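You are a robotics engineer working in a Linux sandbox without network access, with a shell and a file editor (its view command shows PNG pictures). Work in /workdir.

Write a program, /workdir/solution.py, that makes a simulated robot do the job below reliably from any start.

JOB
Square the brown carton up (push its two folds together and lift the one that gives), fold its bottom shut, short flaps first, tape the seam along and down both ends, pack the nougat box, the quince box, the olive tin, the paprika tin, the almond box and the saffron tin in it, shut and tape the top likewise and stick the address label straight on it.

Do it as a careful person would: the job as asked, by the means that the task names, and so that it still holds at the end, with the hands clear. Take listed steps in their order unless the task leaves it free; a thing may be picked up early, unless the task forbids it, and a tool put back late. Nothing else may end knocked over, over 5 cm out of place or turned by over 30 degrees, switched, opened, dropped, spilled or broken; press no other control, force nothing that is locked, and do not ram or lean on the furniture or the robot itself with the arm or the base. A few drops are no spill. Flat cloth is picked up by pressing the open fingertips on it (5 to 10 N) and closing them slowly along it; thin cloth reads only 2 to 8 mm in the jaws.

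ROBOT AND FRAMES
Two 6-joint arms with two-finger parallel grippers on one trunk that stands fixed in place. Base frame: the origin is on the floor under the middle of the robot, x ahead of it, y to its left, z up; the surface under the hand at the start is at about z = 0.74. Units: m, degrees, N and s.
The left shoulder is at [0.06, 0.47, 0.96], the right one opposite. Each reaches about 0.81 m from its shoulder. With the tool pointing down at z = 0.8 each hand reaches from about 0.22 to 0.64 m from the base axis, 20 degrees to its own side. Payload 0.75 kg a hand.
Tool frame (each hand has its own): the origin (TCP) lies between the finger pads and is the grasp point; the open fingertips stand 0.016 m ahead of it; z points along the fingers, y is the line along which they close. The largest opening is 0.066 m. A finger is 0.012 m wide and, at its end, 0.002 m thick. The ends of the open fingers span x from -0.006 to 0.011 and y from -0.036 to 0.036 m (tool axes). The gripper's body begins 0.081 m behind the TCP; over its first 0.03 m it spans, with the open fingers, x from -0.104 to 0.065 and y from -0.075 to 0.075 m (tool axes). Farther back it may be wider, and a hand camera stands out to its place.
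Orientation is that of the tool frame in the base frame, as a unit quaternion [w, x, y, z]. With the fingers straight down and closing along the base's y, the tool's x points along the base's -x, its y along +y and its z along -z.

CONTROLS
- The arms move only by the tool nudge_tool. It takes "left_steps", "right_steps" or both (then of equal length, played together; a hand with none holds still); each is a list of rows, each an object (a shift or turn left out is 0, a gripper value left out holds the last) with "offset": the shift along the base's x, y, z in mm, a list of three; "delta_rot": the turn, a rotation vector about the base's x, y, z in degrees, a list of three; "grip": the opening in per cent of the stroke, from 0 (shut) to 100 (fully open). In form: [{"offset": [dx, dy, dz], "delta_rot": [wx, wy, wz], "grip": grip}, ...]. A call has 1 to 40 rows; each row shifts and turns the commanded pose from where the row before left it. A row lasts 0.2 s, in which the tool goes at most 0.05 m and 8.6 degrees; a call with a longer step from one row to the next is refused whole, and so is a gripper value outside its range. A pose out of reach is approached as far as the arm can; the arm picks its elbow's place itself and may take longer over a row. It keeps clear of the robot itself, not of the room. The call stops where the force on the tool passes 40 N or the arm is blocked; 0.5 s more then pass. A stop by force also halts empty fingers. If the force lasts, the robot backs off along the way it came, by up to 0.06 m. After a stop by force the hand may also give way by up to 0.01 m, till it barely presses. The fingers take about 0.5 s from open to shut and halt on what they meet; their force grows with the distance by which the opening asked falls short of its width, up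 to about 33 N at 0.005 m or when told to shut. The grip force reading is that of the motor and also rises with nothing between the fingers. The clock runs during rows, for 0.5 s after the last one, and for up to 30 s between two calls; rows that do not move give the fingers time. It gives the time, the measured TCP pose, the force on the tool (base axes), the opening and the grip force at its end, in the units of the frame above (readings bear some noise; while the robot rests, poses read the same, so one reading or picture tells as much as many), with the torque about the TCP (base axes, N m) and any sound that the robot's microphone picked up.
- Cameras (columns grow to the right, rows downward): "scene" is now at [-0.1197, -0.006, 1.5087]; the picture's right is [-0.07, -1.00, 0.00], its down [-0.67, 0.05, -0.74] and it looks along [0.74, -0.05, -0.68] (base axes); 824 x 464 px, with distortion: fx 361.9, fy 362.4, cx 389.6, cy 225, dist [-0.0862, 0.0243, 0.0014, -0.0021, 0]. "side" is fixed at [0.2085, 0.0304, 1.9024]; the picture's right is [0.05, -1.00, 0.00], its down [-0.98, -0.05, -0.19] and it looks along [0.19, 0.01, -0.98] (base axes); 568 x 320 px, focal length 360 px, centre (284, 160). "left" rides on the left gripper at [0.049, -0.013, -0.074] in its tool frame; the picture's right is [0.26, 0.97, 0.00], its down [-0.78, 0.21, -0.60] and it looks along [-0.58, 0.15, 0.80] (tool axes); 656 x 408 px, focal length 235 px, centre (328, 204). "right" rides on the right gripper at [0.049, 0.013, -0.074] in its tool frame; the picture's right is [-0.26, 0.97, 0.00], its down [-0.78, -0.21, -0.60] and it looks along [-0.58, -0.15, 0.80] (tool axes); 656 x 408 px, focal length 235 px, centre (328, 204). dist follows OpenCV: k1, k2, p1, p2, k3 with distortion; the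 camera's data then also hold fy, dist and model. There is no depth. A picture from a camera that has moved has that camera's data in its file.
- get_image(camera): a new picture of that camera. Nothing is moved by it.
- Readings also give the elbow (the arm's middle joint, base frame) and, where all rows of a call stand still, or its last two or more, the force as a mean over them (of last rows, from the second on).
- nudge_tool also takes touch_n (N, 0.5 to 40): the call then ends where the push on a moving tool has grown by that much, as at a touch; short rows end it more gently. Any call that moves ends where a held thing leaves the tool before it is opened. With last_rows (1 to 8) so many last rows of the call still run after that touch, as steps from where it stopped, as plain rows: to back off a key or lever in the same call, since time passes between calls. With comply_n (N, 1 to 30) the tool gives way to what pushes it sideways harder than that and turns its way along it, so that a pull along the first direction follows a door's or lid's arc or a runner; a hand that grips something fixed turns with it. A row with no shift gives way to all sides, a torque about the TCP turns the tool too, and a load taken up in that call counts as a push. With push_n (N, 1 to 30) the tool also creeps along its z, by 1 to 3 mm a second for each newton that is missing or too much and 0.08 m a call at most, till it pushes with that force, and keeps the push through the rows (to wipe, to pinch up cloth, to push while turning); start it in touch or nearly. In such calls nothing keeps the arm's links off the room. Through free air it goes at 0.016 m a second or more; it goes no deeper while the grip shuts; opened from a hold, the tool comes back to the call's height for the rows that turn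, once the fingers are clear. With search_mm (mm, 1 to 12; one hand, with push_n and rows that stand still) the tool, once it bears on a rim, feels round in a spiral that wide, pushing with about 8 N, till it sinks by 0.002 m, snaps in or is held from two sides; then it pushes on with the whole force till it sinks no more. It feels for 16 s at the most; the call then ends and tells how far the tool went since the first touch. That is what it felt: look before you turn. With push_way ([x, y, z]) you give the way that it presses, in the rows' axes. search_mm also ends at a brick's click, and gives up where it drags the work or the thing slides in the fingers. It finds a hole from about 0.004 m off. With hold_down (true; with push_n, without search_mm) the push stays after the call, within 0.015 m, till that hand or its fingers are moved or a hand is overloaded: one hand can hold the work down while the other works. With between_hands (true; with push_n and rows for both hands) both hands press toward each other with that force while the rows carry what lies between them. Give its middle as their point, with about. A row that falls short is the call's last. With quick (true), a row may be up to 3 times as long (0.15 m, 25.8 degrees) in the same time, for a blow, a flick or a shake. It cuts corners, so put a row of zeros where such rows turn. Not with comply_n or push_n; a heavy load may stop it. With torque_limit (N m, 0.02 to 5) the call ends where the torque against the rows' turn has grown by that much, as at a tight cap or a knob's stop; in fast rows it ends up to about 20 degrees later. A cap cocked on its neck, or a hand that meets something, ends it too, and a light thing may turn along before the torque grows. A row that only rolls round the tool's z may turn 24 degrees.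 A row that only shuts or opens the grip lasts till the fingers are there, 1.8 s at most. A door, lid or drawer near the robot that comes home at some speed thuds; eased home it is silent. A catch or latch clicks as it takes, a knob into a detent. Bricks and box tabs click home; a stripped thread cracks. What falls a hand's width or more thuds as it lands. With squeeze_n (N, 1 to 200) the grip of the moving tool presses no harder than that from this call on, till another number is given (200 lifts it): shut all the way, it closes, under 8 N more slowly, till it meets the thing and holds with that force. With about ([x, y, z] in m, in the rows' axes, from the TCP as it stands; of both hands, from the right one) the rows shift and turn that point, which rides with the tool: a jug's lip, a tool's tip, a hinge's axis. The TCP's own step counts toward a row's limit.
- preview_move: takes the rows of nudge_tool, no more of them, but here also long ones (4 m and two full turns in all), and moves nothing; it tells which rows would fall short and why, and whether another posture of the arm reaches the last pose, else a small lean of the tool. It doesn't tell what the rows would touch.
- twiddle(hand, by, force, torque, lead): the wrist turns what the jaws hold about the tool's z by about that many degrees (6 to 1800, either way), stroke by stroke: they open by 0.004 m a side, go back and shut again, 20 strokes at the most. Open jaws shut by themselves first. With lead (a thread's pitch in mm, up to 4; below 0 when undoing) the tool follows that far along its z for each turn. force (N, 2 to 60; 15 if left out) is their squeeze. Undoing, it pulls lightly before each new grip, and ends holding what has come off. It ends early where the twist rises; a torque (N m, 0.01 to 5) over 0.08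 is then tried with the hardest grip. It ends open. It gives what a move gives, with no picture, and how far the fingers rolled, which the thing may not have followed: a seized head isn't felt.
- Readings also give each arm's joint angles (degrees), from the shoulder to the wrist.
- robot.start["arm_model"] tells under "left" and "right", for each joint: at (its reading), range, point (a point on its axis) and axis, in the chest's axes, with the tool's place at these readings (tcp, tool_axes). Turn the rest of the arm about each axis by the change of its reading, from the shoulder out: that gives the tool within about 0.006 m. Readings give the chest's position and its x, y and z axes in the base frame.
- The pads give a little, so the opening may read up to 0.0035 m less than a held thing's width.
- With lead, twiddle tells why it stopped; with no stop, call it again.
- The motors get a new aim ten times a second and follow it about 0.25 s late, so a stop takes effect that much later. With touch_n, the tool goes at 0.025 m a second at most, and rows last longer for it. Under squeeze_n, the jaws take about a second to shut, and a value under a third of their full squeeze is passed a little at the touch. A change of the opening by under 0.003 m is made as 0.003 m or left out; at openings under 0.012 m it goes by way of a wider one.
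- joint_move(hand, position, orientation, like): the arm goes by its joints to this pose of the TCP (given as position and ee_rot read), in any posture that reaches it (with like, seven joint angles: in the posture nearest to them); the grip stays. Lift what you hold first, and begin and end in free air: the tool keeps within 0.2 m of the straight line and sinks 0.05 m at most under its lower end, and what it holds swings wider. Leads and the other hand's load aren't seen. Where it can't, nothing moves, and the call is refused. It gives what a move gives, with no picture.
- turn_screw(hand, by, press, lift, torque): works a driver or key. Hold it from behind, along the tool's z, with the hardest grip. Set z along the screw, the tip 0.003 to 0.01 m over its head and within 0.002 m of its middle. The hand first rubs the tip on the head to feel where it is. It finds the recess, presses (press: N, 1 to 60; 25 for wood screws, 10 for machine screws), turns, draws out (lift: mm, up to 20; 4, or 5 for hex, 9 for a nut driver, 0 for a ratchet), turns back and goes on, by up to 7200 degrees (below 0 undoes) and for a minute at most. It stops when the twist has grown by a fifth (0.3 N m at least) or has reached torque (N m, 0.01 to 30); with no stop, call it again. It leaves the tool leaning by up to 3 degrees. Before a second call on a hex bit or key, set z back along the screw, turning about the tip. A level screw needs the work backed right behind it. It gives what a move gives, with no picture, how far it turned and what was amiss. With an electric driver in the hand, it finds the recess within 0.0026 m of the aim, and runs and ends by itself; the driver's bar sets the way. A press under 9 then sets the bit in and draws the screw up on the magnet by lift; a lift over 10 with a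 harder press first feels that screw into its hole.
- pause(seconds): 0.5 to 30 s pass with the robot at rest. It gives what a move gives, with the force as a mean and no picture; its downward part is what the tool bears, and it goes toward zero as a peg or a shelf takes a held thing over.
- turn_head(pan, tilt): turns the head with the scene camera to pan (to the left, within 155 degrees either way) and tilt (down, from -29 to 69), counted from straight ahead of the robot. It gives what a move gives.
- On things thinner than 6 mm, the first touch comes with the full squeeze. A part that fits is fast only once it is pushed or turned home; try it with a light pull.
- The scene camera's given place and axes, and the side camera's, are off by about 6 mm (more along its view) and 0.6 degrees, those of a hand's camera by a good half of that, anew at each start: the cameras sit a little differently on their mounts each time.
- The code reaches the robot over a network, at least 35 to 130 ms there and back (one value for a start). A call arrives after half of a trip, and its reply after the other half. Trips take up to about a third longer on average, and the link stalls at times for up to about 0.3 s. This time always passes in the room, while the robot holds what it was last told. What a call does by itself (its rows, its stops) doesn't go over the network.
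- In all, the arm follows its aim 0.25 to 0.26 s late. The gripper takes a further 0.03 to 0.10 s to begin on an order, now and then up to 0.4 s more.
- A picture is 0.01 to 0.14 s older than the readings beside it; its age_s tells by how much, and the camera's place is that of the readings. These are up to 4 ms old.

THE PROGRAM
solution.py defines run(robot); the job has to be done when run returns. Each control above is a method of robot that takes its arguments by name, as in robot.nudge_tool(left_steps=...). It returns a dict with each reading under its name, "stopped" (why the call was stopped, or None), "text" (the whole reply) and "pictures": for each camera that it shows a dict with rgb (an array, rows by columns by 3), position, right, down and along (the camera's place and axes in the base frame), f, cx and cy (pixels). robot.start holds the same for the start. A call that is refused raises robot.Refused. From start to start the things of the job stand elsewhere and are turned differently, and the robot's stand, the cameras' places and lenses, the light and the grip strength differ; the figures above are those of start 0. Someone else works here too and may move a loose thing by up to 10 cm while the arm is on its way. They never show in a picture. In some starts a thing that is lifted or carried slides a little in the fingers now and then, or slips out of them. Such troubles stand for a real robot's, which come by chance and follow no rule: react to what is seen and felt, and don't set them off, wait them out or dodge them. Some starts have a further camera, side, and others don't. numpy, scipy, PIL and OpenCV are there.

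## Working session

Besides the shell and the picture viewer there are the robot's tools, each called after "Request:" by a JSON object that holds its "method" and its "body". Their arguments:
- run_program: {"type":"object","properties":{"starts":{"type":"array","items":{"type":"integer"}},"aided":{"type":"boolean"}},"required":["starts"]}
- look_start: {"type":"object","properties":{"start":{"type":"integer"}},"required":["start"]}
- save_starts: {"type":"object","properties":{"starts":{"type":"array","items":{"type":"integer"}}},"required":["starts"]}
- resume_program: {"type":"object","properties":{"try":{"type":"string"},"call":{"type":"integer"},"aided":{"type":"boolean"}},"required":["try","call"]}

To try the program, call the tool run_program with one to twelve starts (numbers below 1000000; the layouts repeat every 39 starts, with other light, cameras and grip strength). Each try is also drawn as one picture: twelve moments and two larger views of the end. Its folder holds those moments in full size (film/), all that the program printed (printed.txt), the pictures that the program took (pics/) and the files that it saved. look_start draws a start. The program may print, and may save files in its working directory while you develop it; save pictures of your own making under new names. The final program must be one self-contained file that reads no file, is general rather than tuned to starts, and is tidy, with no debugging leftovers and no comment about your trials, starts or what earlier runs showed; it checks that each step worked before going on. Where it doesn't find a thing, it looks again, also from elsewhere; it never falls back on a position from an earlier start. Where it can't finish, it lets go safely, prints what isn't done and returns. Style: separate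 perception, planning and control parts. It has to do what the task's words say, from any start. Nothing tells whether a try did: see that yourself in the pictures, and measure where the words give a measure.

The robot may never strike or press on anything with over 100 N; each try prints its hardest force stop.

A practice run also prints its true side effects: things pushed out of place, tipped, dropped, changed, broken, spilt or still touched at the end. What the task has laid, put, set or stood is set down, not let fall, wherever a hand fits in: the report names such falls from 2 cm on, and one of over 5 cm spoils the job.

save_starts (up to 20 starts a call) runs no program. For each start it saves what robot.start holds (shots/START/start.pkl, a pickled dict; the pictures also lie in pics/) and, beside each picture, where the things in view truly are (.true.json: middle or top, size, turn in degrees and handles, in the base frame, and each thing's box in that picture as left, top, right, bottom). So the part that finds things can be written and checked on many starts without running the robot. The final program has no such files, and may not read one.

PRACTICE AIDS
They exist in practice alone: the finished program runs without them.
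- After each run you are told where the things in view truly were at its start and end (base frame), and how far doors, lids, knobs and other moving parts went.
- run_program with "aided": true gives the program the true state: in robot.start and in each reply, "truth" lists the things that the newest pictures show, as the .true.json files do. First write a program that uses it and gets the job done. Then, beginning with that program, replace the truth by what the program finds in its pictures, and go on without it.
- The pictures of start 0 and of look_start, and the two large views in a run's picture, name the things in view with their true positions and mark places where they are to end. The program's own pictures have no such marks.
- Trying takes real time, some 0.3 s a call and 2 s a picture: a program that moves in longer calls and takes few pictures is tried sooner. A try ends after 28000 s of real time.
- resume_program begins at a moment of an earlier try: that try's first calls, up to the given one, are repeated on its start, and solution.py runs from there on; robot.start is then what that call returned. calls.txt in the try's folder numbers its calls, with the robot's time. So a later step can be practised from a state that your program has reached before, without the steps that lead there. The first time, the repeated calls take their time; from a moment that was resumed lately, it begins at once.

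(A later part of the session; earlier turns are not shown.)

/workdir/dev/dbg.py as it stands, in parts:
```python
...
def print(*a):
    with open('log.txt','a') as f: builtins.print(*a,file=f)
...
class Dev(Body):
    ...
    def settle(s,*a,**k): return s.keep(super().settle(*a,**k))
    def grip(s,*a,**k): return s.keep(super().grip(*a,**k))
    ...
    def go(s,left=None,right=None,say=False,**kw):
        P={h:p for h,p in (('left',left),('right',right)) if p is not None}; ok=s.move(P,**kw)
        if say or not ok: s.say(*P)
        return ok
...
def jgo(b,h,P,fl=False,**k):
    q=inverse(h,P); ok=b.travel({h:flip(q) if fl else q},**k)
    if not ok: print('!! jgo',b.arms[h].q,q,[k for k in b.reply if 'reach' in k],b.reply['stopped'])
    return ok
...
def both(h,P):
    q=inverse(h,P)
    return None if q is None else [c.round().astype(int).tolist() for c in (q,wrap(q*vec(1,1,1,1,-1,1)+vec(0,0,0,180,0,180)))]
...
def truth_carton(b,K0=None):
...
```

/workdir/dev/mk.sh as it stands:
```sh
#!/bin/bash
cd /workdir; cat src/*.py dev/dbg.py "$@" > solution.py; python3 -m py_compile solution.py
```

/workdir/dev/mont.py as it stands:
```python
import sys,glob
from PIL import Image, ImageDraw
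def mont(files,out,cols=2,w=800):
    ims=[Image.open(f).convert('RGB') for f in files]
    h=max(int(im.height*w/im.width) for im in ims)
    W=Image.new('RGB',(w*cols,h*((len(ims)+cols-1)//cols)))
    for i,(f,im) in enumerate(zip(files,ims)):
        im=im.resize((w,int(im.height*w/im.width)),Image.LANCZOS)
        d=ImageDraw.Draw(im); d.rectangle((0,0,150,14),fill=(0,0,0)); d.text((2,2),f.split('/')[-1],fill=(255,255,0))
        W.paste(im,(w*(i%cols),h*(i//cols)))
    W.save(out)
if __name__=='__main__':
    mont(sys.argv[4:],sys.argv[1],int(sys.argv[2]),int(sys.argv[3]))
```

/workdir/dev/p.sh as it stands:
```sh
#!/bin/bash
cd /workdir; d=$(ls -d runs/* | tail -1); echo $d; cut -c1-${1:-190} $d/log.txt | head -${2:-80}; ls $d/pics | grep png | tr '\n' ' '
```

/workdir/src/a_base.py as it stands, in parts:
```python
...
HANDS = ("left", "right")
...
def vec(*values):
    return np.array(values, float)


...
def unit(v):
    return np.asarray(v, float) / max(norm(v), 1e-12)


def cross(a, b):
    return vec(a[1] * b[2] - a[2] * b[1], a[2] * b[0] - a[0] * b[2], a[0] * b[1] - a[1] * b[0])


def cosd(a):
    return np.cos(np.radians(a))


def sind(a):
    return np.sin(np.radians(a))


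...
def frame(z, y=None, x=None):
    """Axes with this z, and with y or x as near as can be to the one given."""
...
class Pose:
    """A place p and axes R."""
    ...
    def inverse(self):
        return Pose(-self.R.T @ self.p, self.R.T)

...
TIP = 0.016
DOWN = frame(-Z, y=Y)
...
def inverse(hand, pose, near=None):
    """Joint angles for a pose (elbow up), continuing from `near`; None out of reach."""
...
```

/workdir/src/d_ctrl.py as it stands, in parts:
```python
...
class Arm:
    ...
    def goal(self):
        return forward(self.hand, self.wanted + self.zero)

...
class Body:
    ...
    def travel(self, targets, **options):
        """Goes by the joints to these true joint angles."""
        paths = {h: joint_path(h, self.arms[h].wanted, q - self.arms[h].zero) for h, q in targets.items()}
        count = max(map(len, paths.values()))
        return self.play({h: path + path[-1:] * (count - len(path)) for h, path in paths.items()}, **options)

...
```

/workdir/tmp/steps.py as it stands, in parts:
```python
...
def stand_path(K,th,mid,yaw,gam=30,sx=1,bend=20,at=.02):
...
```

```bash
cd /workdir; cat >> tmp/steps.py <<'E'

def touch(point,n,R):
    """fingertip ends against the face with outward normal n"""
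    a=n@R[:,0]; return Pose(point-R@vec(.0025,0,TIP)+n*.0085*abs(a),R)
def box(K,th=90):
    """middle of the walls on the table, unit vectors along and across"""
    m=K@(vec(0,0,.0035)+.07*vec(cosd(th),0,sind(th))); u=unit(K.R[:,0]*vec(1,1,0)); return m,u,cross(Z,u)
def flap_path(hinge,inw,angs,rs,tilts,camin=True):
    out=[]
    for a,r,t in zip(angs,rs,tilts):
        d=Z*cosd(a)+inw*sind(a); n=Z*sind(a)-inw*cosd(a)
        out.append(touch(hinge+d*r+n*.0015,n,frame(-Z*cosd(t)+inw*sind(t),x=inw if camin else -inw)))
    return out
E
cat > tmp/e.py <<'E'
def run(robot):
    b=Dev(robot); K,th,fl=truth_carton(b)
    P=stand_path(K,th,vec(.39,0.0,0),-90,25,1,12); G=P[0]-Z*.009; back=-G.R[:,2]
    b.go(left=b.left.goal+Z*.15,right=b.right.goal+Z*.1); jgo(b,'left',Pose([.33,.35,1.0],DOWN))
    jgo(b,'right',G+back*.04+Z*.13,grip={'right':.04}); b.go(right=[G+back*.045+Z*.01,G],step=.015)
    b.go(right=P[0],step=.005,grip={'right':0},free=False,rest=2); b.go(right=P[1:],free=False,say=True)
    b.grip('right',.03); b.go(right=b.right.goal-b.right.goal.R[:,2]*.06); b.go(right=b.right.goal-Y*.15); K,th,fl=truth_carton(b); m,u,w=box(K,th)
    def paths(A,rr=None): 
        r=np.interp(A,(0,70,120),(.05,.042,.032)); t=np.interp(A,(0,120),(40,12))
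        return [flap_path(m+Z*.045+s*u*.107,-s*u,A,r,t) for s in (-1,1)]
    L,R=paths([0]); print(both('left',L[0]),both('right',R[0]))
    b.travel({h:inverse(h,P) for h,P in (('left',L[0]-u*.05+Z*.04),('right',R[0]+u*.05+Z*.04))},grip={h:.04 for h in HANDS}); b.go(L[0]-u*.01,R[0]+u*.01); b.settle(*HANDS)
    for A in ((0,15,30),(45,60,75,90),(100,110),(120,),(110,90,70,50,30)):
        b.go(*paths(A),step=.01,free=False,say=True); truth_carton(b)
    b.go(b.left.goal-u*.03+Z*.05,b.right.goal+u*.03+Z*.05); truth_carton(b)
E
dev/mk.sh tmp/steps.py tmp/e.py
```

```text
(no output)
```

Request:
{"method": "resume_program", "body": {"try": "038_start17", "call": 51, "aided": true}}

```text
start 17: the program ran to its end; ended at 125 s after 36 calls; force stops 0; side effects: none; picture: runs/040_start17/film.png
truly, at the start (base frame, m): brown carton middle [0.406, 0.068, 0.742], turned -90.0 degrees; nougat box middle [0.415, 0.449, 0.762], turned 79.0 degrees; brown carton inside top [0.363, 0.068, 0.813], turned -90.0 degrees; quince box middle [0.484, 0.383, 0.767], turned 79.0 degrees; olive tin middle [0.503, 0.485, 0.765], turned 79.0 degrees; paprika tin middle [0.56, 0.358, 0.77], turned 79.0 degrees; almond box middle [0.582, 0.469, 0.768], turned 79.0 degrees; saffron tin middle [0.634, 0.401, 0.762], turned 79.0 degrees; address label middle [0.437, -0.415, 0.815], turned -90.0 degrees; brown carton back bottom flap middle [0.322, -0.072, 0.751], turned to 0.0 degrees (shut 90.0, open 0.0); brown carton front bottom flap middle [0.322, 0.068, 0.742], turned to 0.0 degrees (shut 90.0, open 0.0); brown carton left bottom flap middle [0.326, 0.103, 0.748], turned to 0.0 degrees (shut 90.0, open 0.0); brown carton back wall middle [0.405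, -0.072, 0.751], turned to 178.0 degrees (shut 90.0, open 0.0); brown carton left wall middle [0.406, 0.103, 0.748], turned to 2.0 degrees (shut 90.0, open 0.0); goods board middle [0.513, 0.43, 0.745], turned 79.0 degrees; brown carton back top flap middle [0.489, -0.072, 0.751], turned to 0.0 degrees (shut 90.0, open 0.0)
truly, at the end (base frame, m): brown carton middle [0.315, 0.002, 0.859], turned -88.0 degrees; nougat box middle [0.415, 0.449, 0.762], turned 79.0 degrees; brown carton inside top [0.387, 0.004, 0.901], turned -88.0 degrees; quince box middle [0.484, 0.383, 0.767], turned 79.0 degrees; olive tin middle [0.503, 0.485, 0.765], turned 79.0 degrees; paprika tin middle [0.56, 0.358, 0.77], turned 79.0 degrees; almond box middle [0.582, 0.469, 0.768], turned 79.0 degrees; saffron tin middle [0.634, 0.401, 0.762], turned 79.0 degrees; address label middle [0.437, -0.415, 0.815], turned -90.0 degrees; brown carton right bottom flap middle [0.39, -0.079, 0.927], turned to 48.7 degrees (shut 90.0, open 0.0); brown carton left bottom flap middle [0.384, 0.082, 0.928], turned to 46.9 degrees (shut 90.0, open 0.0); brown carton right wall middle [0.39, -0.106, 0.859], turned to 87.8 degrees (shut 90.0, open 0.0); brown carton left wall middle [0.384, 0.108, 0.859], turned to 87.8 degrees (shut 90.0, open 0.0); brown carton back bottom flap middle [0.459, 0.0, 0.943], turned to 0.3 degrees (shut 90.0, open 0.0); brown carton front bottom flap middle [0.316, 0.002, 0.943], turned to 1.2 degrees (shut 90.0, open 0.0); brown carton back wall middle [0.459, 0.0, 0.859], turned to 92.2 degrees (shut 90.0, open 0.0)
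truly, parts that move: brown carton back bottom flap turns from 90 (shut) to 0 (open) degrees: 0 at the start, -8.1 to 0.3 on the way, 0.3 at the end; brown carton front bottom flap turns from 90 (shut) to 0 (open) degrees: 0 at the start, 0 to 1.2 on the way, 1.2 at the end; brown carton left bottom flap turns from 90 (shut) to 0 (open) degrees: 0 at the start, 0 to 93 on the way, 46.9 at the end; brown carton back wall turns from 90 (shut) to 0 (open) degrees: 178 at the start, 89.1 to 178 on the way, 92.2 at the end; brown carton left wall turns from 90 (shut) to 0 (open) degrees: 2 at the start, 2 to 90.9 on the way, 87.8 at the end; brown carton back top flap turns from 90 (shut) to 0 (open) degrees: 0 at the start, 0 to 0 on the way, 0 at the end; brown carton right wall turns from 90 (shut) to 0 (open) degrees: 90.9 at the start, 87.8 to 90.9 on the way, 87.8 at the end; brown carton right bottom flap turns from 90 (shut) to 0 (open) degrees: -0 at the start, -0 to 96.3 on the way, 48.7 at the end
```

```bash
cd /workdir; dev/p.sh 150 | head -n -1; d=$(ls -d runs/* | tail -1); tail -3 $d/calls.txt | tr '\n' ';'; python3 dev/mont.py tmp/a.png 2 700 $(ls $d/pics/*scene.png | tail -5 | sed -n '1p;3p;5p') $(ls $d/pics/*side.png | tail -3|head -1)
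```

```text
runs/040_start17
   K mid [390, -3, 814] u -94 v [1.0, -0.06, -0.0] th 90.8  err 1 9
t101 r:[465, -21, 961] sh[-3, 0, -1] F[-5, -4, 0] w2.3  
   K mid [393, 2, 859] u -90 v [0.0, -0.0, -1.0] th 88.2 fb:1 err 1 7
[[33, 12, 102, 44, 51, 98], [33, 12, 102, -136, -51, -82]] [[33, 12, 102, 44, 51, 99], [33, 12, 102, -136, -51, -81]]
t116 l:[400, 109, 960] sh[-7, -8, -1] F[-2, 6, 1] w40.0 r:[400, -105, 960] sh[-7, 7, -1] F[-2, -8, 1] w40.3  
   K mid [392, 2, 859] u -88 v [0.0, 0.0, -1.0] th 88.1 fb:1 lb:20 rb:21 err 1 8
t118 l:[397, 76, 932] sh[-4, 2, -10] F[-2, 3, 4] w39.8 r:[397, -73, 931] sh[-4, -2, -9] F[0, -2, 5] w40.0  
   K mid [388, 2, 859] u -88 v [-0.0, 0.0, -1.0] th 88.1 fb:1 lb:72 rb:75 err 1 8
t119 l:[394, 74, 923] sh[-1, 7, -10] F[-2, -1, 5] w39.8 r:[394, -71, 923] sh[-1, -7, -10] F[0, 1, 4] w40.0  
   K mid [385, 1, 859] u -89 v [0.0, 0.0, -1.0] th 88.1 fb:1 lb:87 rb:88 err 1 8
t120 l:[393, 76, 920] sh[0, 8, -10] F[-2, 0, 4] w39.8 r:[393, -72, 918] sh[0, -8, -9] F[-1, 0, 4] w40.3  
   K mid [385, 2, 859] u -88 v [0.0, 0.0, -1.0] th 88.1 fb:1 lb:93 rb:96 err 1 8
t123 l:[394, 100, 962] sh[-1, 0, -2] F[3, -4, 1] w40.0 r:[394, -98, 958] sh[-2, 0, 1] F[4, 3, 0] w40.3  
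   K mid [387, 1, 859] u -88 v [-0.0, 0.0, -1.0] th 87.8 fb:1 lb:46 rb:48 err 1 8
   K mid [387, 1, 859] u -88 v [-0.0, 0.0, -1.0] th 87.8 fb:1 lb:46 rb:48 err 1 8
85 124.4 s nudge_tool;86 124.5 s get_image;87 124.5 s get_image;
```

```bash
cd /workdir && ls && cat src/a_base.py
```

```text
__pycache__
dev
pics
runs
shots
solution.py
src
start0
tmp
"""Squares a flat carton up, shuts and tapes it, packs it, and labels it, with two soft arms."""
import itertools

import cv2
import numpy as np
from scipy.ndimage import map_coordinates
from scipy.optimize import least_squares
from scipy.spatial.transform import Rotation

# ======================================================================================
# Geometry and the arms' kinematics (metres and degrees)
# ======================================================================================

X, Y, Z = np.eye(3)
HANDS = ("left", "right")


class Failure(Exception):
    """A step cannot be done."""


def vec(*values):
    return np.array(values, float)


def norm(v):
    return float(np.linalg.norm(v))


def unit(v):
    return np.asarray(v, float) / max(norm(v), 1e-12)


def cross(a, b):
    return vec(a[1] * b[2] - a[2] * b[1], a[2] * b[0] - a[0] * b[2], a[0] * b[1] - a[1] * b[0])


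def cosd(a):
    return np.cos(np.radians(a))


def sind(a):
    return np.sin(np.radians(a))


def atan2d(y, x):
    return np.degrees(np.arctan2(y, x))


def wrap(a, period=360.0):
    return (a + period / 2) % period - period / 2


def heading(yaw):
    return vec(cosd(yaw), sind(yaw), 0)


def rot_x(a):
    c, s = cosd(a), sind(a)
    return np.array([[1, 0, 0], [0, c, -s], [0, s, c]])


def rot_y(a):
    c, s = cosd(a), sind(a)
    return np.array([[c, 0, s], [0, 1, 0], [-s, 0, c]])


def rot_z(a):
    c, s = cosd(a), sind(a)
    return np.array([[c, -s, 0], [s, c, 0], [0, 0, 1]])


def from_rotvec(w):
    return Rotation.from_rotvec(np.radians(w)).as_matrix()


def to_rotvec(R):
    return np.degrees(Rotation.from_matrix(R).as_rotvec())


def rot(axis, angle):
    return from_rotvec(unit(axis) * angle)


def frame(z, y=None, x=None):
    """Axes with this z, and with y or x as near as can be to the one given."""
    z = unit(z)
    if y is not None:
        y = unit(y - z * (y @ z))
        return np.column_stack([cross(y, z), y, z])
    x = unit(x - z * (x @ z))
    return np.column_stack([x, cross(z, x), z])


class Pose:
    """A place p and axes R."""

    def __init__(self, p, R):
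        self.p, self.R = np.asarray(p, float), R

    def __matmul__(self, other):
        if isinstance(other, Pose):
            return Pose(self.p + self.R @ other.p, self.R @ other.R)
        return np.asarray(other, float) @ self.R.T + self.p

    def __add__(self, shift):
        return Pose(self.p + shift, self.R)

    def __sub__(self, shift):
        return Pose(self.p - shift, self.R)

    def inverse(self):
        return Pose(-self.R.T @ self.p, self.R.T)

    def turned(self, R, about):
        return Pose(about + R @ (self.p - about), R @ self.R)

    def gap(self, other):
        return norm(other.p - self.p), norm(to_rotvec(other.R @ self.R.T))

    def towards(self, other, part):
        turn = from_rotvec(to_rotvec(other.R @ self.R.T) * part)
        return Pose(self.p + (other.p - self.p) * part, turn @ self.R)


UPPER_ARM, FOREARM, HAND_LENGTH, ELBOW_SKEW = 0.3058, 0.300, 0.1997, 11.28
SHOULDER = {"left": vec(0.06, 0.47, 0.96), "right": vec(0.06, -0.47, 0.96)}
MIRROR = {"left": -1, "right": 1}
JOINT_RANGE = np.array([[-175, 175], [-104, 70], [2, 178], [-175, 175], [-105, 126], [-175, 175]], float)
WRIST_TO_TOOL = np.array([[0, 0, 1], [0, 1, 0], [-1, 0, 0]], float)
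TIP = 0.016
DOWN = frame(-Z, y=Y)


def arm_chain(hand, q):
    """The tool's pose, the elbow, the wrist and the six joint axes."""
    m = MIRROR[hand]
    R1 = rot_z(m * q[0])
    R2 = R1 @ rot_y(q[1] + ELBOW_SKEW - 90)
    R3 = R2 @ rot_y(q[2] - ELBOW_SKEW)
    R4 = R3 @ rot_x(m * q[3])
    R6 = R4 @ rot_y(q[4]) @ rot_x(m * q[5])
    elbow = SHOULDER[hand] + R2[:, 0] * UPPER_ARM
    wrist = elbow + R3[:, 0] * FOREARM
    axes = np.array([m * Z, R1[:, 1], R1[:, 1], m * R3[:, 0], R4[:, 1], m * R6[:, 0]])
    return Pose(wrist + R6[:, 0] * HAND_LENGTH, R6 @ WRIST_TO_TOOL), elbow, wrist, axes


def forward(hand, q):
    return arm_chain(hand, q)[0]


def inverse(hand, pose, near=None):
    """Joint angles for a pose (elbow up), continuing from `near`; None out of reach."""
    m = MIRROR[hand]
    d = pose.p - pose.R[:, 2] * HAND_LENGTH - SHOULDER[hand]
    span = norm(d)
    if not 0.1 < span < UPPER_ARM + FOREARM - 1e-4:
        return None
    swing = atan2d(d[1], d[0])
    bend = np.degrees(np.arccos((span ** 2 - UPPER_ARM ** 2 - FOREARM ** 2) / (2 * UPPER_ARM * FOREARM)))
    rise = atan2d(d[2], np.hypot(d[0], d[1])) + atan2d(FOREARM * sind(bend), UPPER_ARM + FOREARM * cosd(bend))
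    M = (rot_z(swing) @ rot_y(bend - rise)).T @ pose.R @ WRIST_TO_TOOL.T
    q = vec(m * swing, 90 - rise - ELBOW_SKEW, bend + ELBOW_SKEW, m * atan2d(M[1, 0], -M[2, 0]),
            np.degrees(np.arccos(np.clip(M[0, 0], -1, 1))), m * atan2d(M[0, 1], M[0, 2]))
    if near is None:
        return q
    flipped = q * vec(1, 1, 1, 1, -1, 1) + vec(0, 0, 0, 180, 0, 180)
    return min((near + wrap(c - near) for c in (q, flipped)), key=lambda c: norm(c - near))


def flip(q):
    """The wrist's other posture for the same pose."""
    return wrap(q * vec(1, 1, 1, 1, -1, 1) + vec(0, 0, 0, 180, 0, 180))


def joint_path(hand, start, end):
    """Even steps by the joints. The wrist passes through straight with nothing else turning."""
    stops = [start, end]
    if start[4] * end[4] < 0:
        middle = start + (end - start) * np.clip(start[4] / (start[4] - end[4]), 0.3, 0.7)
        stops[1:1] = [np.r_[middle[:4], np.sign(start[4]) * bend, middle[5]] for bend in (9, -9)]
    path = []
    for a, b in zip(stops, stops[1:]):
        marks = [forward(hand, a + (b - a) * k / 4) for k in range(5)]
        longest = max(max(np.array(m.gap(n)) / (0.036, 6.5)) for m, n in zip(marks, marks[1:]))
        count = int(np.ceil(max(4 * longest, np.abs(b - a).max() / 9, 1e-6)))
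        path += [a + (b - a) * (k + 1) / count for k in range(count)]
    return path


def joint_margin(q):
    if q is None:
        return -99.0
    return float(np.minimum(q - JOINT_RANGE[:, 0], JOINT_RANGE[:, 1] - q).min())


def at_tips(point, R, ahead=TIP):
    """The tool's pose that has the middle between the fingertips at this point."""
    return Pose(point - R[:, 2] * ahead, R)



HAND_HULL = np.array([(x, y, z) for x in (-0.104, 0.065) for y in (-0.075, 0.075) for z in (-0.081, -0.111)]
                     + [(x, y, z) for x in (-0.03, 0.03) for y in (-0.03, 0.03) for z in (-0.16, -0.23)]
                     + [(0, y, TIP) for y in (-0.036, 0.036)])
PLATFORM_FRONT, PLATFORM_TOP = 0.185, 0.83


def platform_clearance(pose):
    """How far the hand keeps from the platform that the arms stand on."""
    hull = pose @ HAND_HULL
    return float(np.maximum(hull[:, 0] - PLATFORM_FRONT, hull[:, 2] - PLATFORM_TOP).min())
```

```bash
cd /workdir && cat src/d_ctrl.py && cat dev/dbg.py && cat dev/mk.sh
```

```text
# ======================================================================================
# Control: soft arms with friction, aimed so that they come to rest where wanted
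# ======================================================================================

FRICTION_BAND = vec(0.27, 0.28, 0.33, 0.17, 0.17, 0.39)
ROWS_PER_CALL = 40


class Arm:
    """What is known of one arm: its readings, their zero errors, and what it was last told."""

    def __init__(self, hand, reply):
        self.hand = hand
        self.zero = np.zeros(6)
        self.read(reply)
        self.resync()

    def read(self, reply):
        h = self.hand
        w, x, y, z = reply[h + "_ee_rot"]
        told = Pose(reply[h + "_position"], Rotation.from_quat([x, y, z, w]).as_matrix())
        coarse = np.delete(np.array(reply[h + "_joint angles"], float), 2)
        fine = inverse(h, told, coarse)
        self.q = fine if fine is not None and np.abs(fine - coarse).max() < 0.15 else coarse
        self.force = np.array(reply[h + "_ft_force"], float)
        self.torque = np.array(reply[h + "_ft_torque"], float)
        self.opening = reply[h + "_gripper_width"]

    def resync(self):
        """Takes the arm's present place for the one that is wanted."""
        self.wanted = self.q.copy()
        self.way = np.zeros(6)
        self.aim = self.q - self.sag(self.q)
        self.doubt = 1.0

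    @property
    def pose(self):
        return forward(self.hand, self.q + self.zero)

    @property
    def goal(self):
        return forward(self.hand, self.wanted + self.zero)

    @property
    def shortfall(self):
        return self.goal.p - self.pose.p

    def sag(self, q):
        """How far the arm's weight bends each joint."""
        tool, elbow, wrist, axes = arm_chain(self.hand, q)
        middle = wrist + 0.1 * tool.R[:, 2]
        shoulder = SHOULDER[self.hand]

        def lever(joint, origin, point):
            return cross(axes[joint], point - origin)[2]

        return -vec(0, 1.9 * lever(1, shoulder, elbow) + 1.7 * lever(1, shoulder, middle),
                    2.0 * lever(2, elbow, middle), 5.3 * lever(3, wrist, middle), 3.0 * lever(4, wrist, middle), 0)

    def joints_along(self, poses):
        path, q = [], self.wanted + self.zero
        for pose in poses:
            q = inverse(self.hand, pose, q)
            if joint_margin(q) < -2:
                raise Failure(f"the {self.hand} arm does not reach {pose.p.round(3)}")
            path.append(q - self.zero)
        return path

    def row_to(self, q):
        """The row that brings the joints to q, ahead of them by their friction and sag."""
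        sag = self.sag(q)
        self.way = np.clip(self.way + (q - self.wanted) / 0.1, -1, 1)
        aim = q - sag + self.way * (FRICTION_BAND + 0.45 * np.abs(sag))
        aim = np.clip(aim, JOINT_RANGE[:, 0] - 1, JOINT_RANGE[:, 1] + 1)
        old, new = forward(self.hand, self.aim), forward(self.hand, aim)
        self.wanted, self.aim = q, aim
        return {"offset": ((new.p - old.p) * 1000).tolist(), "delta_rot": to_rotvec(new.R @ old.R.T).tolist()}

    def learn(self, gain):
        """In free air, what is left between wanted and read tells where the aim truly is."""
        self.aim = self.aim + max(gain, self.doubt) * np.clip(self.q - self.wanted, -3, 3)
        self.doubt *= 0.5


class Body:
    """Moves both arms through true poses."""

    def __init__(self, robot):
        self.robot = robot
        self.arms = {h: Arm(h, robot.start) for h in HANDS}
        self.left, self.right = self.arms["left"], self.arms["right"]
        self.reply = robot.start

    def take(self, reply):
        self.reply = reply
        for arm in self.arms.values():
            arm.read(reply)
        return reply

    def send(self, rows, **options):
        """Plays rows; False if a force or an obstacle stopped them."""
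        count = len(next(iter(rows.values())))
        for first in range(0, count, ROWS_PER_CALL):
            steps = {h + "_steps": r[first:first + ROWS_PER_CALL] for h, r in rows.items()}
            reply = self.take(self.robot.nudge_tool(**steps, **options))
            if reply["stopped"] or any("out of reach" in key for key in reply):
                for h in rows:
                    self.arms[h].resync()
                return False
        return True

    def move(self, paths, step=0.032, turn=6.0, grip=None, free=True, rest=0, **options):
        """paths: for each hand a pose or a list of poses, passed in step with the other hand's."""
        paths = {h: p if isinstance(p, list) else [p] for h, p in paths.items()}
        dense = {h: [] for h in paths}
        last = {h: self.arms[h].goal for h in paths}
        for i in range(max(map(len, paths.values()))):
            ahead = {h: p[min(i, len(p) - 1)] for h, p in paths.items()}
            gaps = np.array([last[h].gap(ahead[h]) for h in paths])
            count = max(1, int(np.ceil((gaps / (step, turn)).max() - 1e-6)))
            for h in paths:
                dense[h] += [last[h].towards(ahead[h], (k + 1) / count) for k in range(count)]
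            last = ahead
        return self.play({h: self.arms[h].joints_along(dense[h]) for h in paths}, grip, free, rest, **options)

    def play(self, joints, grip=None, free=True, rest=0, **options):
        rows = {h: [self.arms[h].row_to(q) for q in path] + [{} for _ in range(rest)] for h, path in joints.items()}
        rows = within_limits(rows)
        for h, opening in (grip or {}).items():
            rows[h][0]["grip"] = float(np.clip(opening / 0.066 * 100, 0, 100))
        done = self.send(rows, **options)
        if done and free:
            for h in joints:
                self.arms[h].learn(0.35)
        return done

    def travel(self, targets, **options):
        """Goes by the joints to these true joint angles."""
        paths = {h: joint_path(h, self.arms[h].wanted, q - self.arms[h].zero) for h, q in targets.items()}
        count = max(map(len, paths.values()))
        return self.play({h: path + path[-1:] * (count - len(path)) for h, path in paths.items()}, **options)

    def settle(self, *hands, tolerance=0.0012, tries=3):
        """Takes out what friction has left of the last move."""
        for _ in range(tries):
            rows = {}
            for h in hands:
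                arm = self.arms[h]
                if norm(arm.shortfall) > tolerance:
                    miss = arm.wanted - arm.q
                    arm.way = np.where(np.abs(miss) > 0.08, np.sign(miss), arm.way)
                    rows[h] = [arm.row_to(arm.wanted)]
            if not rows or not self.send(within_limits(rows)):
                return
            for h in rows:
                self.arms[h].learn(0.7)

    def grip(self, hand, opening, **options):
        self.send({hand: [{"grip": float(np.clip(opening / 0.066 * 100, 0, 100))}]}, **options)
        return self.arms[hand].opening


def within_limits(rows):
    """Splits rows that are longer than the robot allows."""
    out = {h: [] for h in rows}
    for together in zip(*rows.values()):
        size = max(max(norm(r.get("offset", 0)) / 49, norm(r.get("delta_rot", 0)) / 8.4) for r in together)
        parts = max(1, int(np.ceil(size)))
        for h, row in zip(rows, together):
            out[h] += [{key: [x / parts for x in value] for key, value in row.items()} for _ in range(parts)]
    return out


import builtins, pickle, time
np.set_printoptions(precision=1, suppress=True, linewidth=200)
def print(*a):
    with open('log.txt','a') as f: builtins.print(*a,file=f)
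ZERO17={'left':vec(0.5,-0.12,0.23,-0.62,-0.96,1.46),'right':vec(-1.44,-0.19,-0.09,2.77,0.99,-0.55)}
def mm(v): return (np.asarray(v)*1000).round().astype(int).tolist()
class Dev(Body):
    def __init__(s,robot,zero=ZERO17):
        if "left_position" not in robot.start: robot.start=robot.pause(seconds=.5)
        super().__init__(robot); s.T={}; s.up(robot.start)
        for h in HANDS: s.arms[h].zero=zero[h].copy()
        s.saved={}; s.mem={}
        import glob
        if robot.start['time_s']>0:
            for f in sorted(glob.glob('/workdir/runs/*/state.pkl'))[::-1]:
                hit=[v for t,v in pickle.load(open(f,'rb')).items() if all(np.abs(v[0][h]['q']-s.arms[h].q).max()<.3 for h in HANDS) and abs(t-robot.start['time_s'])<2]
                if hit:
                    for h in HANDS: s.arms[h].__dict__.update(hit[-1][0][h])
                    s.mem=hit[-1][1]; break
            else: print('no saved state')
    def keep(s,ret=None):
        import copy
        s.saved[s.reply['time_s']]=copy.deepcopy(({h:a.__dict__ for h,a in s.arms.items()},s.mem)); pickle.dump(s.saved,open('state.pkl','wb')); return ret
    def play(s,*a,**k): return s.keep(super().play(*a,**k))
    def settle(s,*a,**k): return s.keep(super().settle(*a,**k))
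    def grip(s,*a,**k): return s.keep(super().grip(*a,**k))
    def up(s,r):
        for t in r.get('truth') or []: s.T[t['name']]=t
        return r
    def pic(s,*cams): return [s.up(s.robot.get_image(camera=c))['pictures'][c] for c in cams]
    def go(s,left=None,right=None,say=False,**kw):
        P={h:p for h,p in (('left',left),('right',right)) if p is not None}; ok=s.move(P,**kw)
        if say or not ok: s.say(*P)
        return ok
    def say(s,*hs):
        print('t%d'%s.reply['time_s'],*[f"{h[0]}:{mm(s.arms[h].pose.p)} sh{mm(s.arms[h].shortfall)} F{s.arms[h].force.round().astype(int).tolist()} w{s.arms[h].opening*1000:.1f}" for h in hs],(s.reply['stopped'] or '')[:90],*[k[:25] for k in s.reply if 'reach' in k],s.reply.get('sound') or '')
    def state(s,*cams):
        s.T={}; s.pic(*(cams or ('side',))); c=s.T.get('brown carton')
        print('   C',c and (mm(c['centre']),c['yaw'],c['tilt']),' '.join(sorted(''.join(w[0] for w in n[13:].split())+':%d'%t['now'] for n,t in s.T.items() if 'now' in t and (t['now'] or 'wall' in n))))
def cf(b):
    c=b.T['brown carton']; C=np.array(c['centre']); C[2]=0.74; u=heading(c['yaw']); return C,u,cross(Z,u)
KP=[]
def kplog(b,*hs):
    for h in hs:
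        a=b.arms[h]; KP.append((h,a.q.copy(),a.aim.copy(),a.wanted.copy(),a.force.copy(),a.torque.copy()))
    pickle.dump(KP,open('kp.pkl','wb'))
CAMR={h:np.array([[.26*s,.97,0],[-.78,.21*s,-.6],[-.58,.15*s,.8]]).T for h,s in (('left',1),('right',-1))}
def look_at(b,h,target,eye):
    """tool pose with the camera at eye, target in the upper middle of the picture; best roll for the joints"""
    best=None; d=unit(target-eye); s=1 if h=='left' else -1; q0=b.arms[h].q
    a=unit(CAMR[h]@vec(0,-0.35,1))
    for roll in range(0,360,15):
        R=frame(d,x=heading(roll)+Z*0.01)@frame(a,x=X).T; P=Pose(eye-R@vec(.049,-.013*s,-.074),R); q=inverse(h,P)
        if joint_margin(q)>3 and q[4]>15 and (P@vec(0,0,.016))[2]>0.80 and (P@vec(-.104,0,-.09))[2]>0.84:
            c=abs(q[3])+0.5*abs(q[5])
            if best is None or c<best[0]: best=(c,P)
def jgo(b,h,P,fl=False,**k):
    q=inverse(h,P); ok=b.travel({h:flip(q) if fl else q},**k)
    if not ok: print('!! jgo',b.arms[h].q,q,[k for k in b.reply if 'reach' in k],b.reply['stopped'])
    return ok
SHOTS=[]
def shot(b,h):
    p=b.pic(h)[0]; SHOTS.append((h,b.arms[h].q.copy(),p)); pickle.dump(SHOTS,open('shots.pkl','wb')); return p
def gunpose(p,phi,t=-X):
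    n=-t*cosd(phi)-Z*sind(phi); up=-t*sind(phi)+Z*cosd(phi); return Pose(p,np.c_[n,up,cross(n,up)])
def gsay(b,GR,*cams):
    b.T.pop('green tape gun',None); b.pic(*(cams or ('scene',))); g=b.T.get('green tape gun'); G=b.right.pose@GR.inverse()
    print('   gun',g and (mm(g['centre']),g['yaw'],g['tilt'],[mm(x) for x in g.get('handles',[])],mm(g['foot_top_z'])),'expect',mm(G@vec(-.14,.052,0)),mm(G@vec(-.233,.0355,0)),'M',(b.right.torque*100).round(),[k for k in b.T if 'tape' in k and 'gun' not in k])
def home(b):
    low={h:b.arms[h].goal+Z*0.1 for h in HANDS if b.arms[h].pose.p[2]<0.9}
    if low: b.move(low)
    b.go(Pose([.33,.35,1.0],DOWN),Pose([.33,-.3,1.0],DOWN))
def both(h,P):
    q=inverse(h,P)
    return None if q is None else [c.round().astype(int).tolist() for c in (q,wrap(q*vec(1,1,1,1,-1,1)+vec(0,0,0,180,0,180)))]
def panels(th,fl):
    """centres of the carton's parts in the frame of the front wall (origin under its middle)"""
    e=vec(cosd(th),0,sind(th)); n=vec(-sind(th),0,cosd(th)); A=vec(-.105,0,.0035); B=vec(.105,0,.0035)
    W={'front':((A+B)/2-Z*.002,Z,.049),'back':((A+B)/2+e*.14+Z*.002,-Z,.049),'left':(A+e*.07+n*.002,-n,.045),'right':(B+e*.07-n*.002,n,.045)}; o={}
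    for k,(c,inw,h) in W.items():
        o['brown carton' if k=='front' else f'brown carton {k} wall']=c
        for s,nm in ((-1,'bottom'),(1,'top')):
            nm=f'brown carton {k} {nm} flap'; a=fl.get(nm,0); o[nm]=c+s*Y*h+.035*(s*Y*cosd(a)+inw*sind(a))
    return o
def truth_carton(b,K0=None):
    b.T={}; b.pic('side','scene'); T=b.T; fl={n:t['now'] for n,t in T.items() if 'flap' in n}
    ths=[t['now'] if 'back' not in n else 180-t['now'] for n,t in T.items() if n.endswith('wall')]; P=panels(ths[0] if ths else 90,fl)
    ns=[n for n in P if n in T]; A=np.array([P[n] for n in ns]); Bq=np.array([T[n]['centre'] for n in ns])
    if len(ns)<3: print('!! few',ns); return K0,ths[0] if ths else 90,fl
    R=Rotation.align_vectors(Bq-Bq.mean(0),A-A.mean(0))[0].as_matrix(); K=Pose(Bq.mean(0)-R@A.mean(0),R); th=ths[0] if ths else 90
    print('   K mid',mm(K@(vec(0,0,.0035)+.07*vec(cosd(th),0,sind(th)))),'u',round(atan2d(R[1,0],R[0,0])),'v',R[:,1].round(2).tolist(),'th',th,' '.join(''.join(w[0] for w in n[13:-5].split())+':%d'%a for n,a in sorted(fl.items()) if abs(a)>.9),'err',mm(np.abs(K@A-Bq).max()),len(ns))
    return K,th,fl
#!/bin/bash
cd /workdir; cat src/*.py dev/dbg.py "$@" > solution.py; python3 -m py_compile solution.py
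```

```bash
cd /workdir && cat tmp/steps.py && cat tmp/e.py && ls runs && ls start0 start0/pics
```

```text
def corner_at(point,R): return Pose(point-R@vec(-.006,0,TIP),R)
def diamond(B,u,th,sl,lead,tl,tr,inset=0.):
    """both tools on the two folds; B the lower right hinge"""
    v=cross(Z,u); e=u*cosd(th-sl)+Z*sind(th-sl); A=B+.21*(-u*cosd(sl)+Z*sind(sl)); D=B+.14*e; d=unit(D-A)
    n=u*sind(th-sl)-Z*cosd(th-sl)
    return (corner_at(A-u*.003+Z*.002+d*lead+inset*.3*e,frame(-Z*cosd(tl)+u*sind(tl),y=v)),corner_at(D+u*.003-d*lead-inset*e,frame(-Z*cosd(tr)-u*sind(tr),y=-v)))
def shape(th):
    s=np.clip((th-45)/75,0,2); return s*24,17+min(70,45*np.clip((th-30)/80,0,2)),20+25*np.clip((th-30)/60,0,1)
def squeeze_path(B,u,ths,leads,inset=0.):
    P=[diamond(B+u*.05*(1-cosd(th)),u,th,shape(th)[0],ld,*shape(th)[1:],inset) for th,ld in zip(ths,leads)]
    return [p[0] for p in P],[p[1] for p in P]
def pop_open(b,C,u):
    v=cross(Z,u)
    RL=frame(-Z*cosd(17)+u*sind(17),y=v); RR=frame(-Z*cosd(20)-u*sind(20),y=-v)
    L=at_tips(C-u*0.118+Z*0.0035,RL); R=at_tips(C+u*0.260+Z*0.0075,RR)
    b.go(L+Z*0.08,R+Z*0.08,grip={'right':0.066,'left':.066}); b.go([L+Z*0.02,L+Z*0.003],[R+Z*0.02,R+Z*0.003]); b.go(L,R); b.settle('right','left')
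    b.go([L+u*0.010,L+u*0.022],[R-u*0.010,R-u*0.026+Z*.003],step=0.005,free=False,say=True)
    d0=norm(b.left.pose.p-b.right.pose.p); print('corners',mm((b.left.pose@vec(-.006,0,TIP)-C)@np.c_[u,v,Z]),mm((b.right.pose@vec(-.006,0,TIP)-C)@np.c_[u,v,Z]))
    for i in range(3,9):
        b.go(L+u*(0.022+.002*i),R-u*(0.026+.003*i)+Z*(.003+.01*i),step=0.005,free=False); d=norm(b.left.pose.p-b.right.pose.p)
        if d0-d>.005: break
    b.say(*HANDS)

def stand_path(K,th,mid,yaw,gam=30,sx=1,bend=20,at=.02):
    e=vec(cosd(th),0,sind(th)); hinge=vec(at,-.049,.0055+.14*e[2]); cen=vec(0,0,.0035)+.07*e
    def rel(a):
        d=vec(0,cosd(a),-sind(a)); return Pose(hinge-d*.052,frame(d*cosd(gam)-X*sind(gam),x=X*sx))
    out=[]
    for s in np.linspace(0,1,13):
        y0=atan2d(K.R[1,0],K.R[0,0]); R=rot_z(y0+wrap(yaw-y0)*s*s)@rot_x(-90*s)
        c=(K@cen)*(1-s)+mid*s; Ks=Pose(c-R@cen,R); Ks.p[2]+=.74+.004*sind(180*s)-(Ks@vec(0,.119,0))[2]
        out.append(Ks@rel(max(0,bend-90*s*.8)))
    return out

def touch(point,n,R):
    """fingertip ends against the face with outward normal n"""
    a=n@R[:,0]; return Pose(point-R@vec(.0025,0,TIP)+n*.0085*abs(a),R)
def box(K,th=90):
    """middle of the walls on the table, unit vectors along and across"""
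    m=K@(vec(0,0,.0035)+.07*vec(cosd(th),0,sind(th))); u=unit(K.R[:,0]*vec(1,1,0)); return m,u,cross(Z,u)
def flap_path(hinge,inw,angs,rs,tilts,camin=True):
    out=[]
    for a,r,t in zip(angs,rs,tilts):
        d=Z*cosd(a)+inw*sind(a); n=Z*sind(a)-inw*cosd(a)
        out.append(touch(hinge+d*r+n*.0015,n,frame(-Z*cosd(t)+inw*sind(t),x=inw if camin else -inw)))
    return out
def run(robot):
    b=Dev(robot); K,th,fl=truth_carton(b)
    P=stand_path(K,th,vec(.39,0.0,0),-90,25,1,12); G=P[0]-Z*.009; back=-G.R[:,2]
    b.go(left=b.left.goal+Z*.15,right=b.right.goal+Z*.1); jgo(b,'left',Pose([.33,.35,1.0],DOWN))
    jgo(b,'right',G+back*.04+Z*.13,grip={'right':.04}); b.go(right=[G+back*.045+Z*.01,G],step=.015)
    b.go(right=P[0],step=.005,grip={'right':0},free=False,rest=2); b.go(right=P[1:],free=False,say=True)
    b.grip('right',.03); b.go(right=b.right.goal-b.right.goal.R[:,2]*.06); b.go(right=b.right.goal-Y*.15); K,th,fl=truth_carton(b); m,u,w=box(K,th)
    def paths(A,rr=None): 
        r=np.interp(A,(0,70,120),(.05,.042,.032)); t=np.interp(A,(0,120),(40,12))
        return [flap_path(m+Z*.045+s*u*.107,-s*u,A,r,t) for s in (-1,1)]
    L,R=paths([0]); print(both('left',L[0]),both('right',R[0]))
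    b.travel({h:inverse(h,P) for h,P in (('left',L[0]-u*.05+Z*.04),('right',R[0]+u*.05+Z*.04))},grip={h:.04 for h in HANDS}); b.go(L[0]-u*.01,R[0]+u*.01); b.settle(*HANDS)
    for A in ((0,15,30),(45,60,75,90),(100,110),(120,),(110,90,70,50,30)):
        b.go(*paths(A),step=.01,free=False,say=True); truth_carton(b)
    b.go(b.left.goal-u*.03+Z*.05,b.right.goal+u*.03+Z*.05); truth_carton(b)
003_start0
004_start0
005_start11
006_start17
007_start17
008_start17
009_start17
010_start17
011_start17
012_start17
013_start17
014_start17
015_start17
015_start3
016_start17
016_start3
016_start5
017_start17
017_start3
018_start17
019_start17
020_start17
021_start17
022_start17
023_start17
024_start17
025_start17
026_start17
027_start17
028_start17
029_start17
030_start17
031_start17
032_start17
033_start17
034_start17
035_start17
036_start17
037_start17
038_start17
039_start17
040_start17
start0:
pics

start0/pics:
000_left.json
000_left.png
000_right.json
000_right.png
000_scene.json
000_scene.png
000_side.json
000_side.png
```

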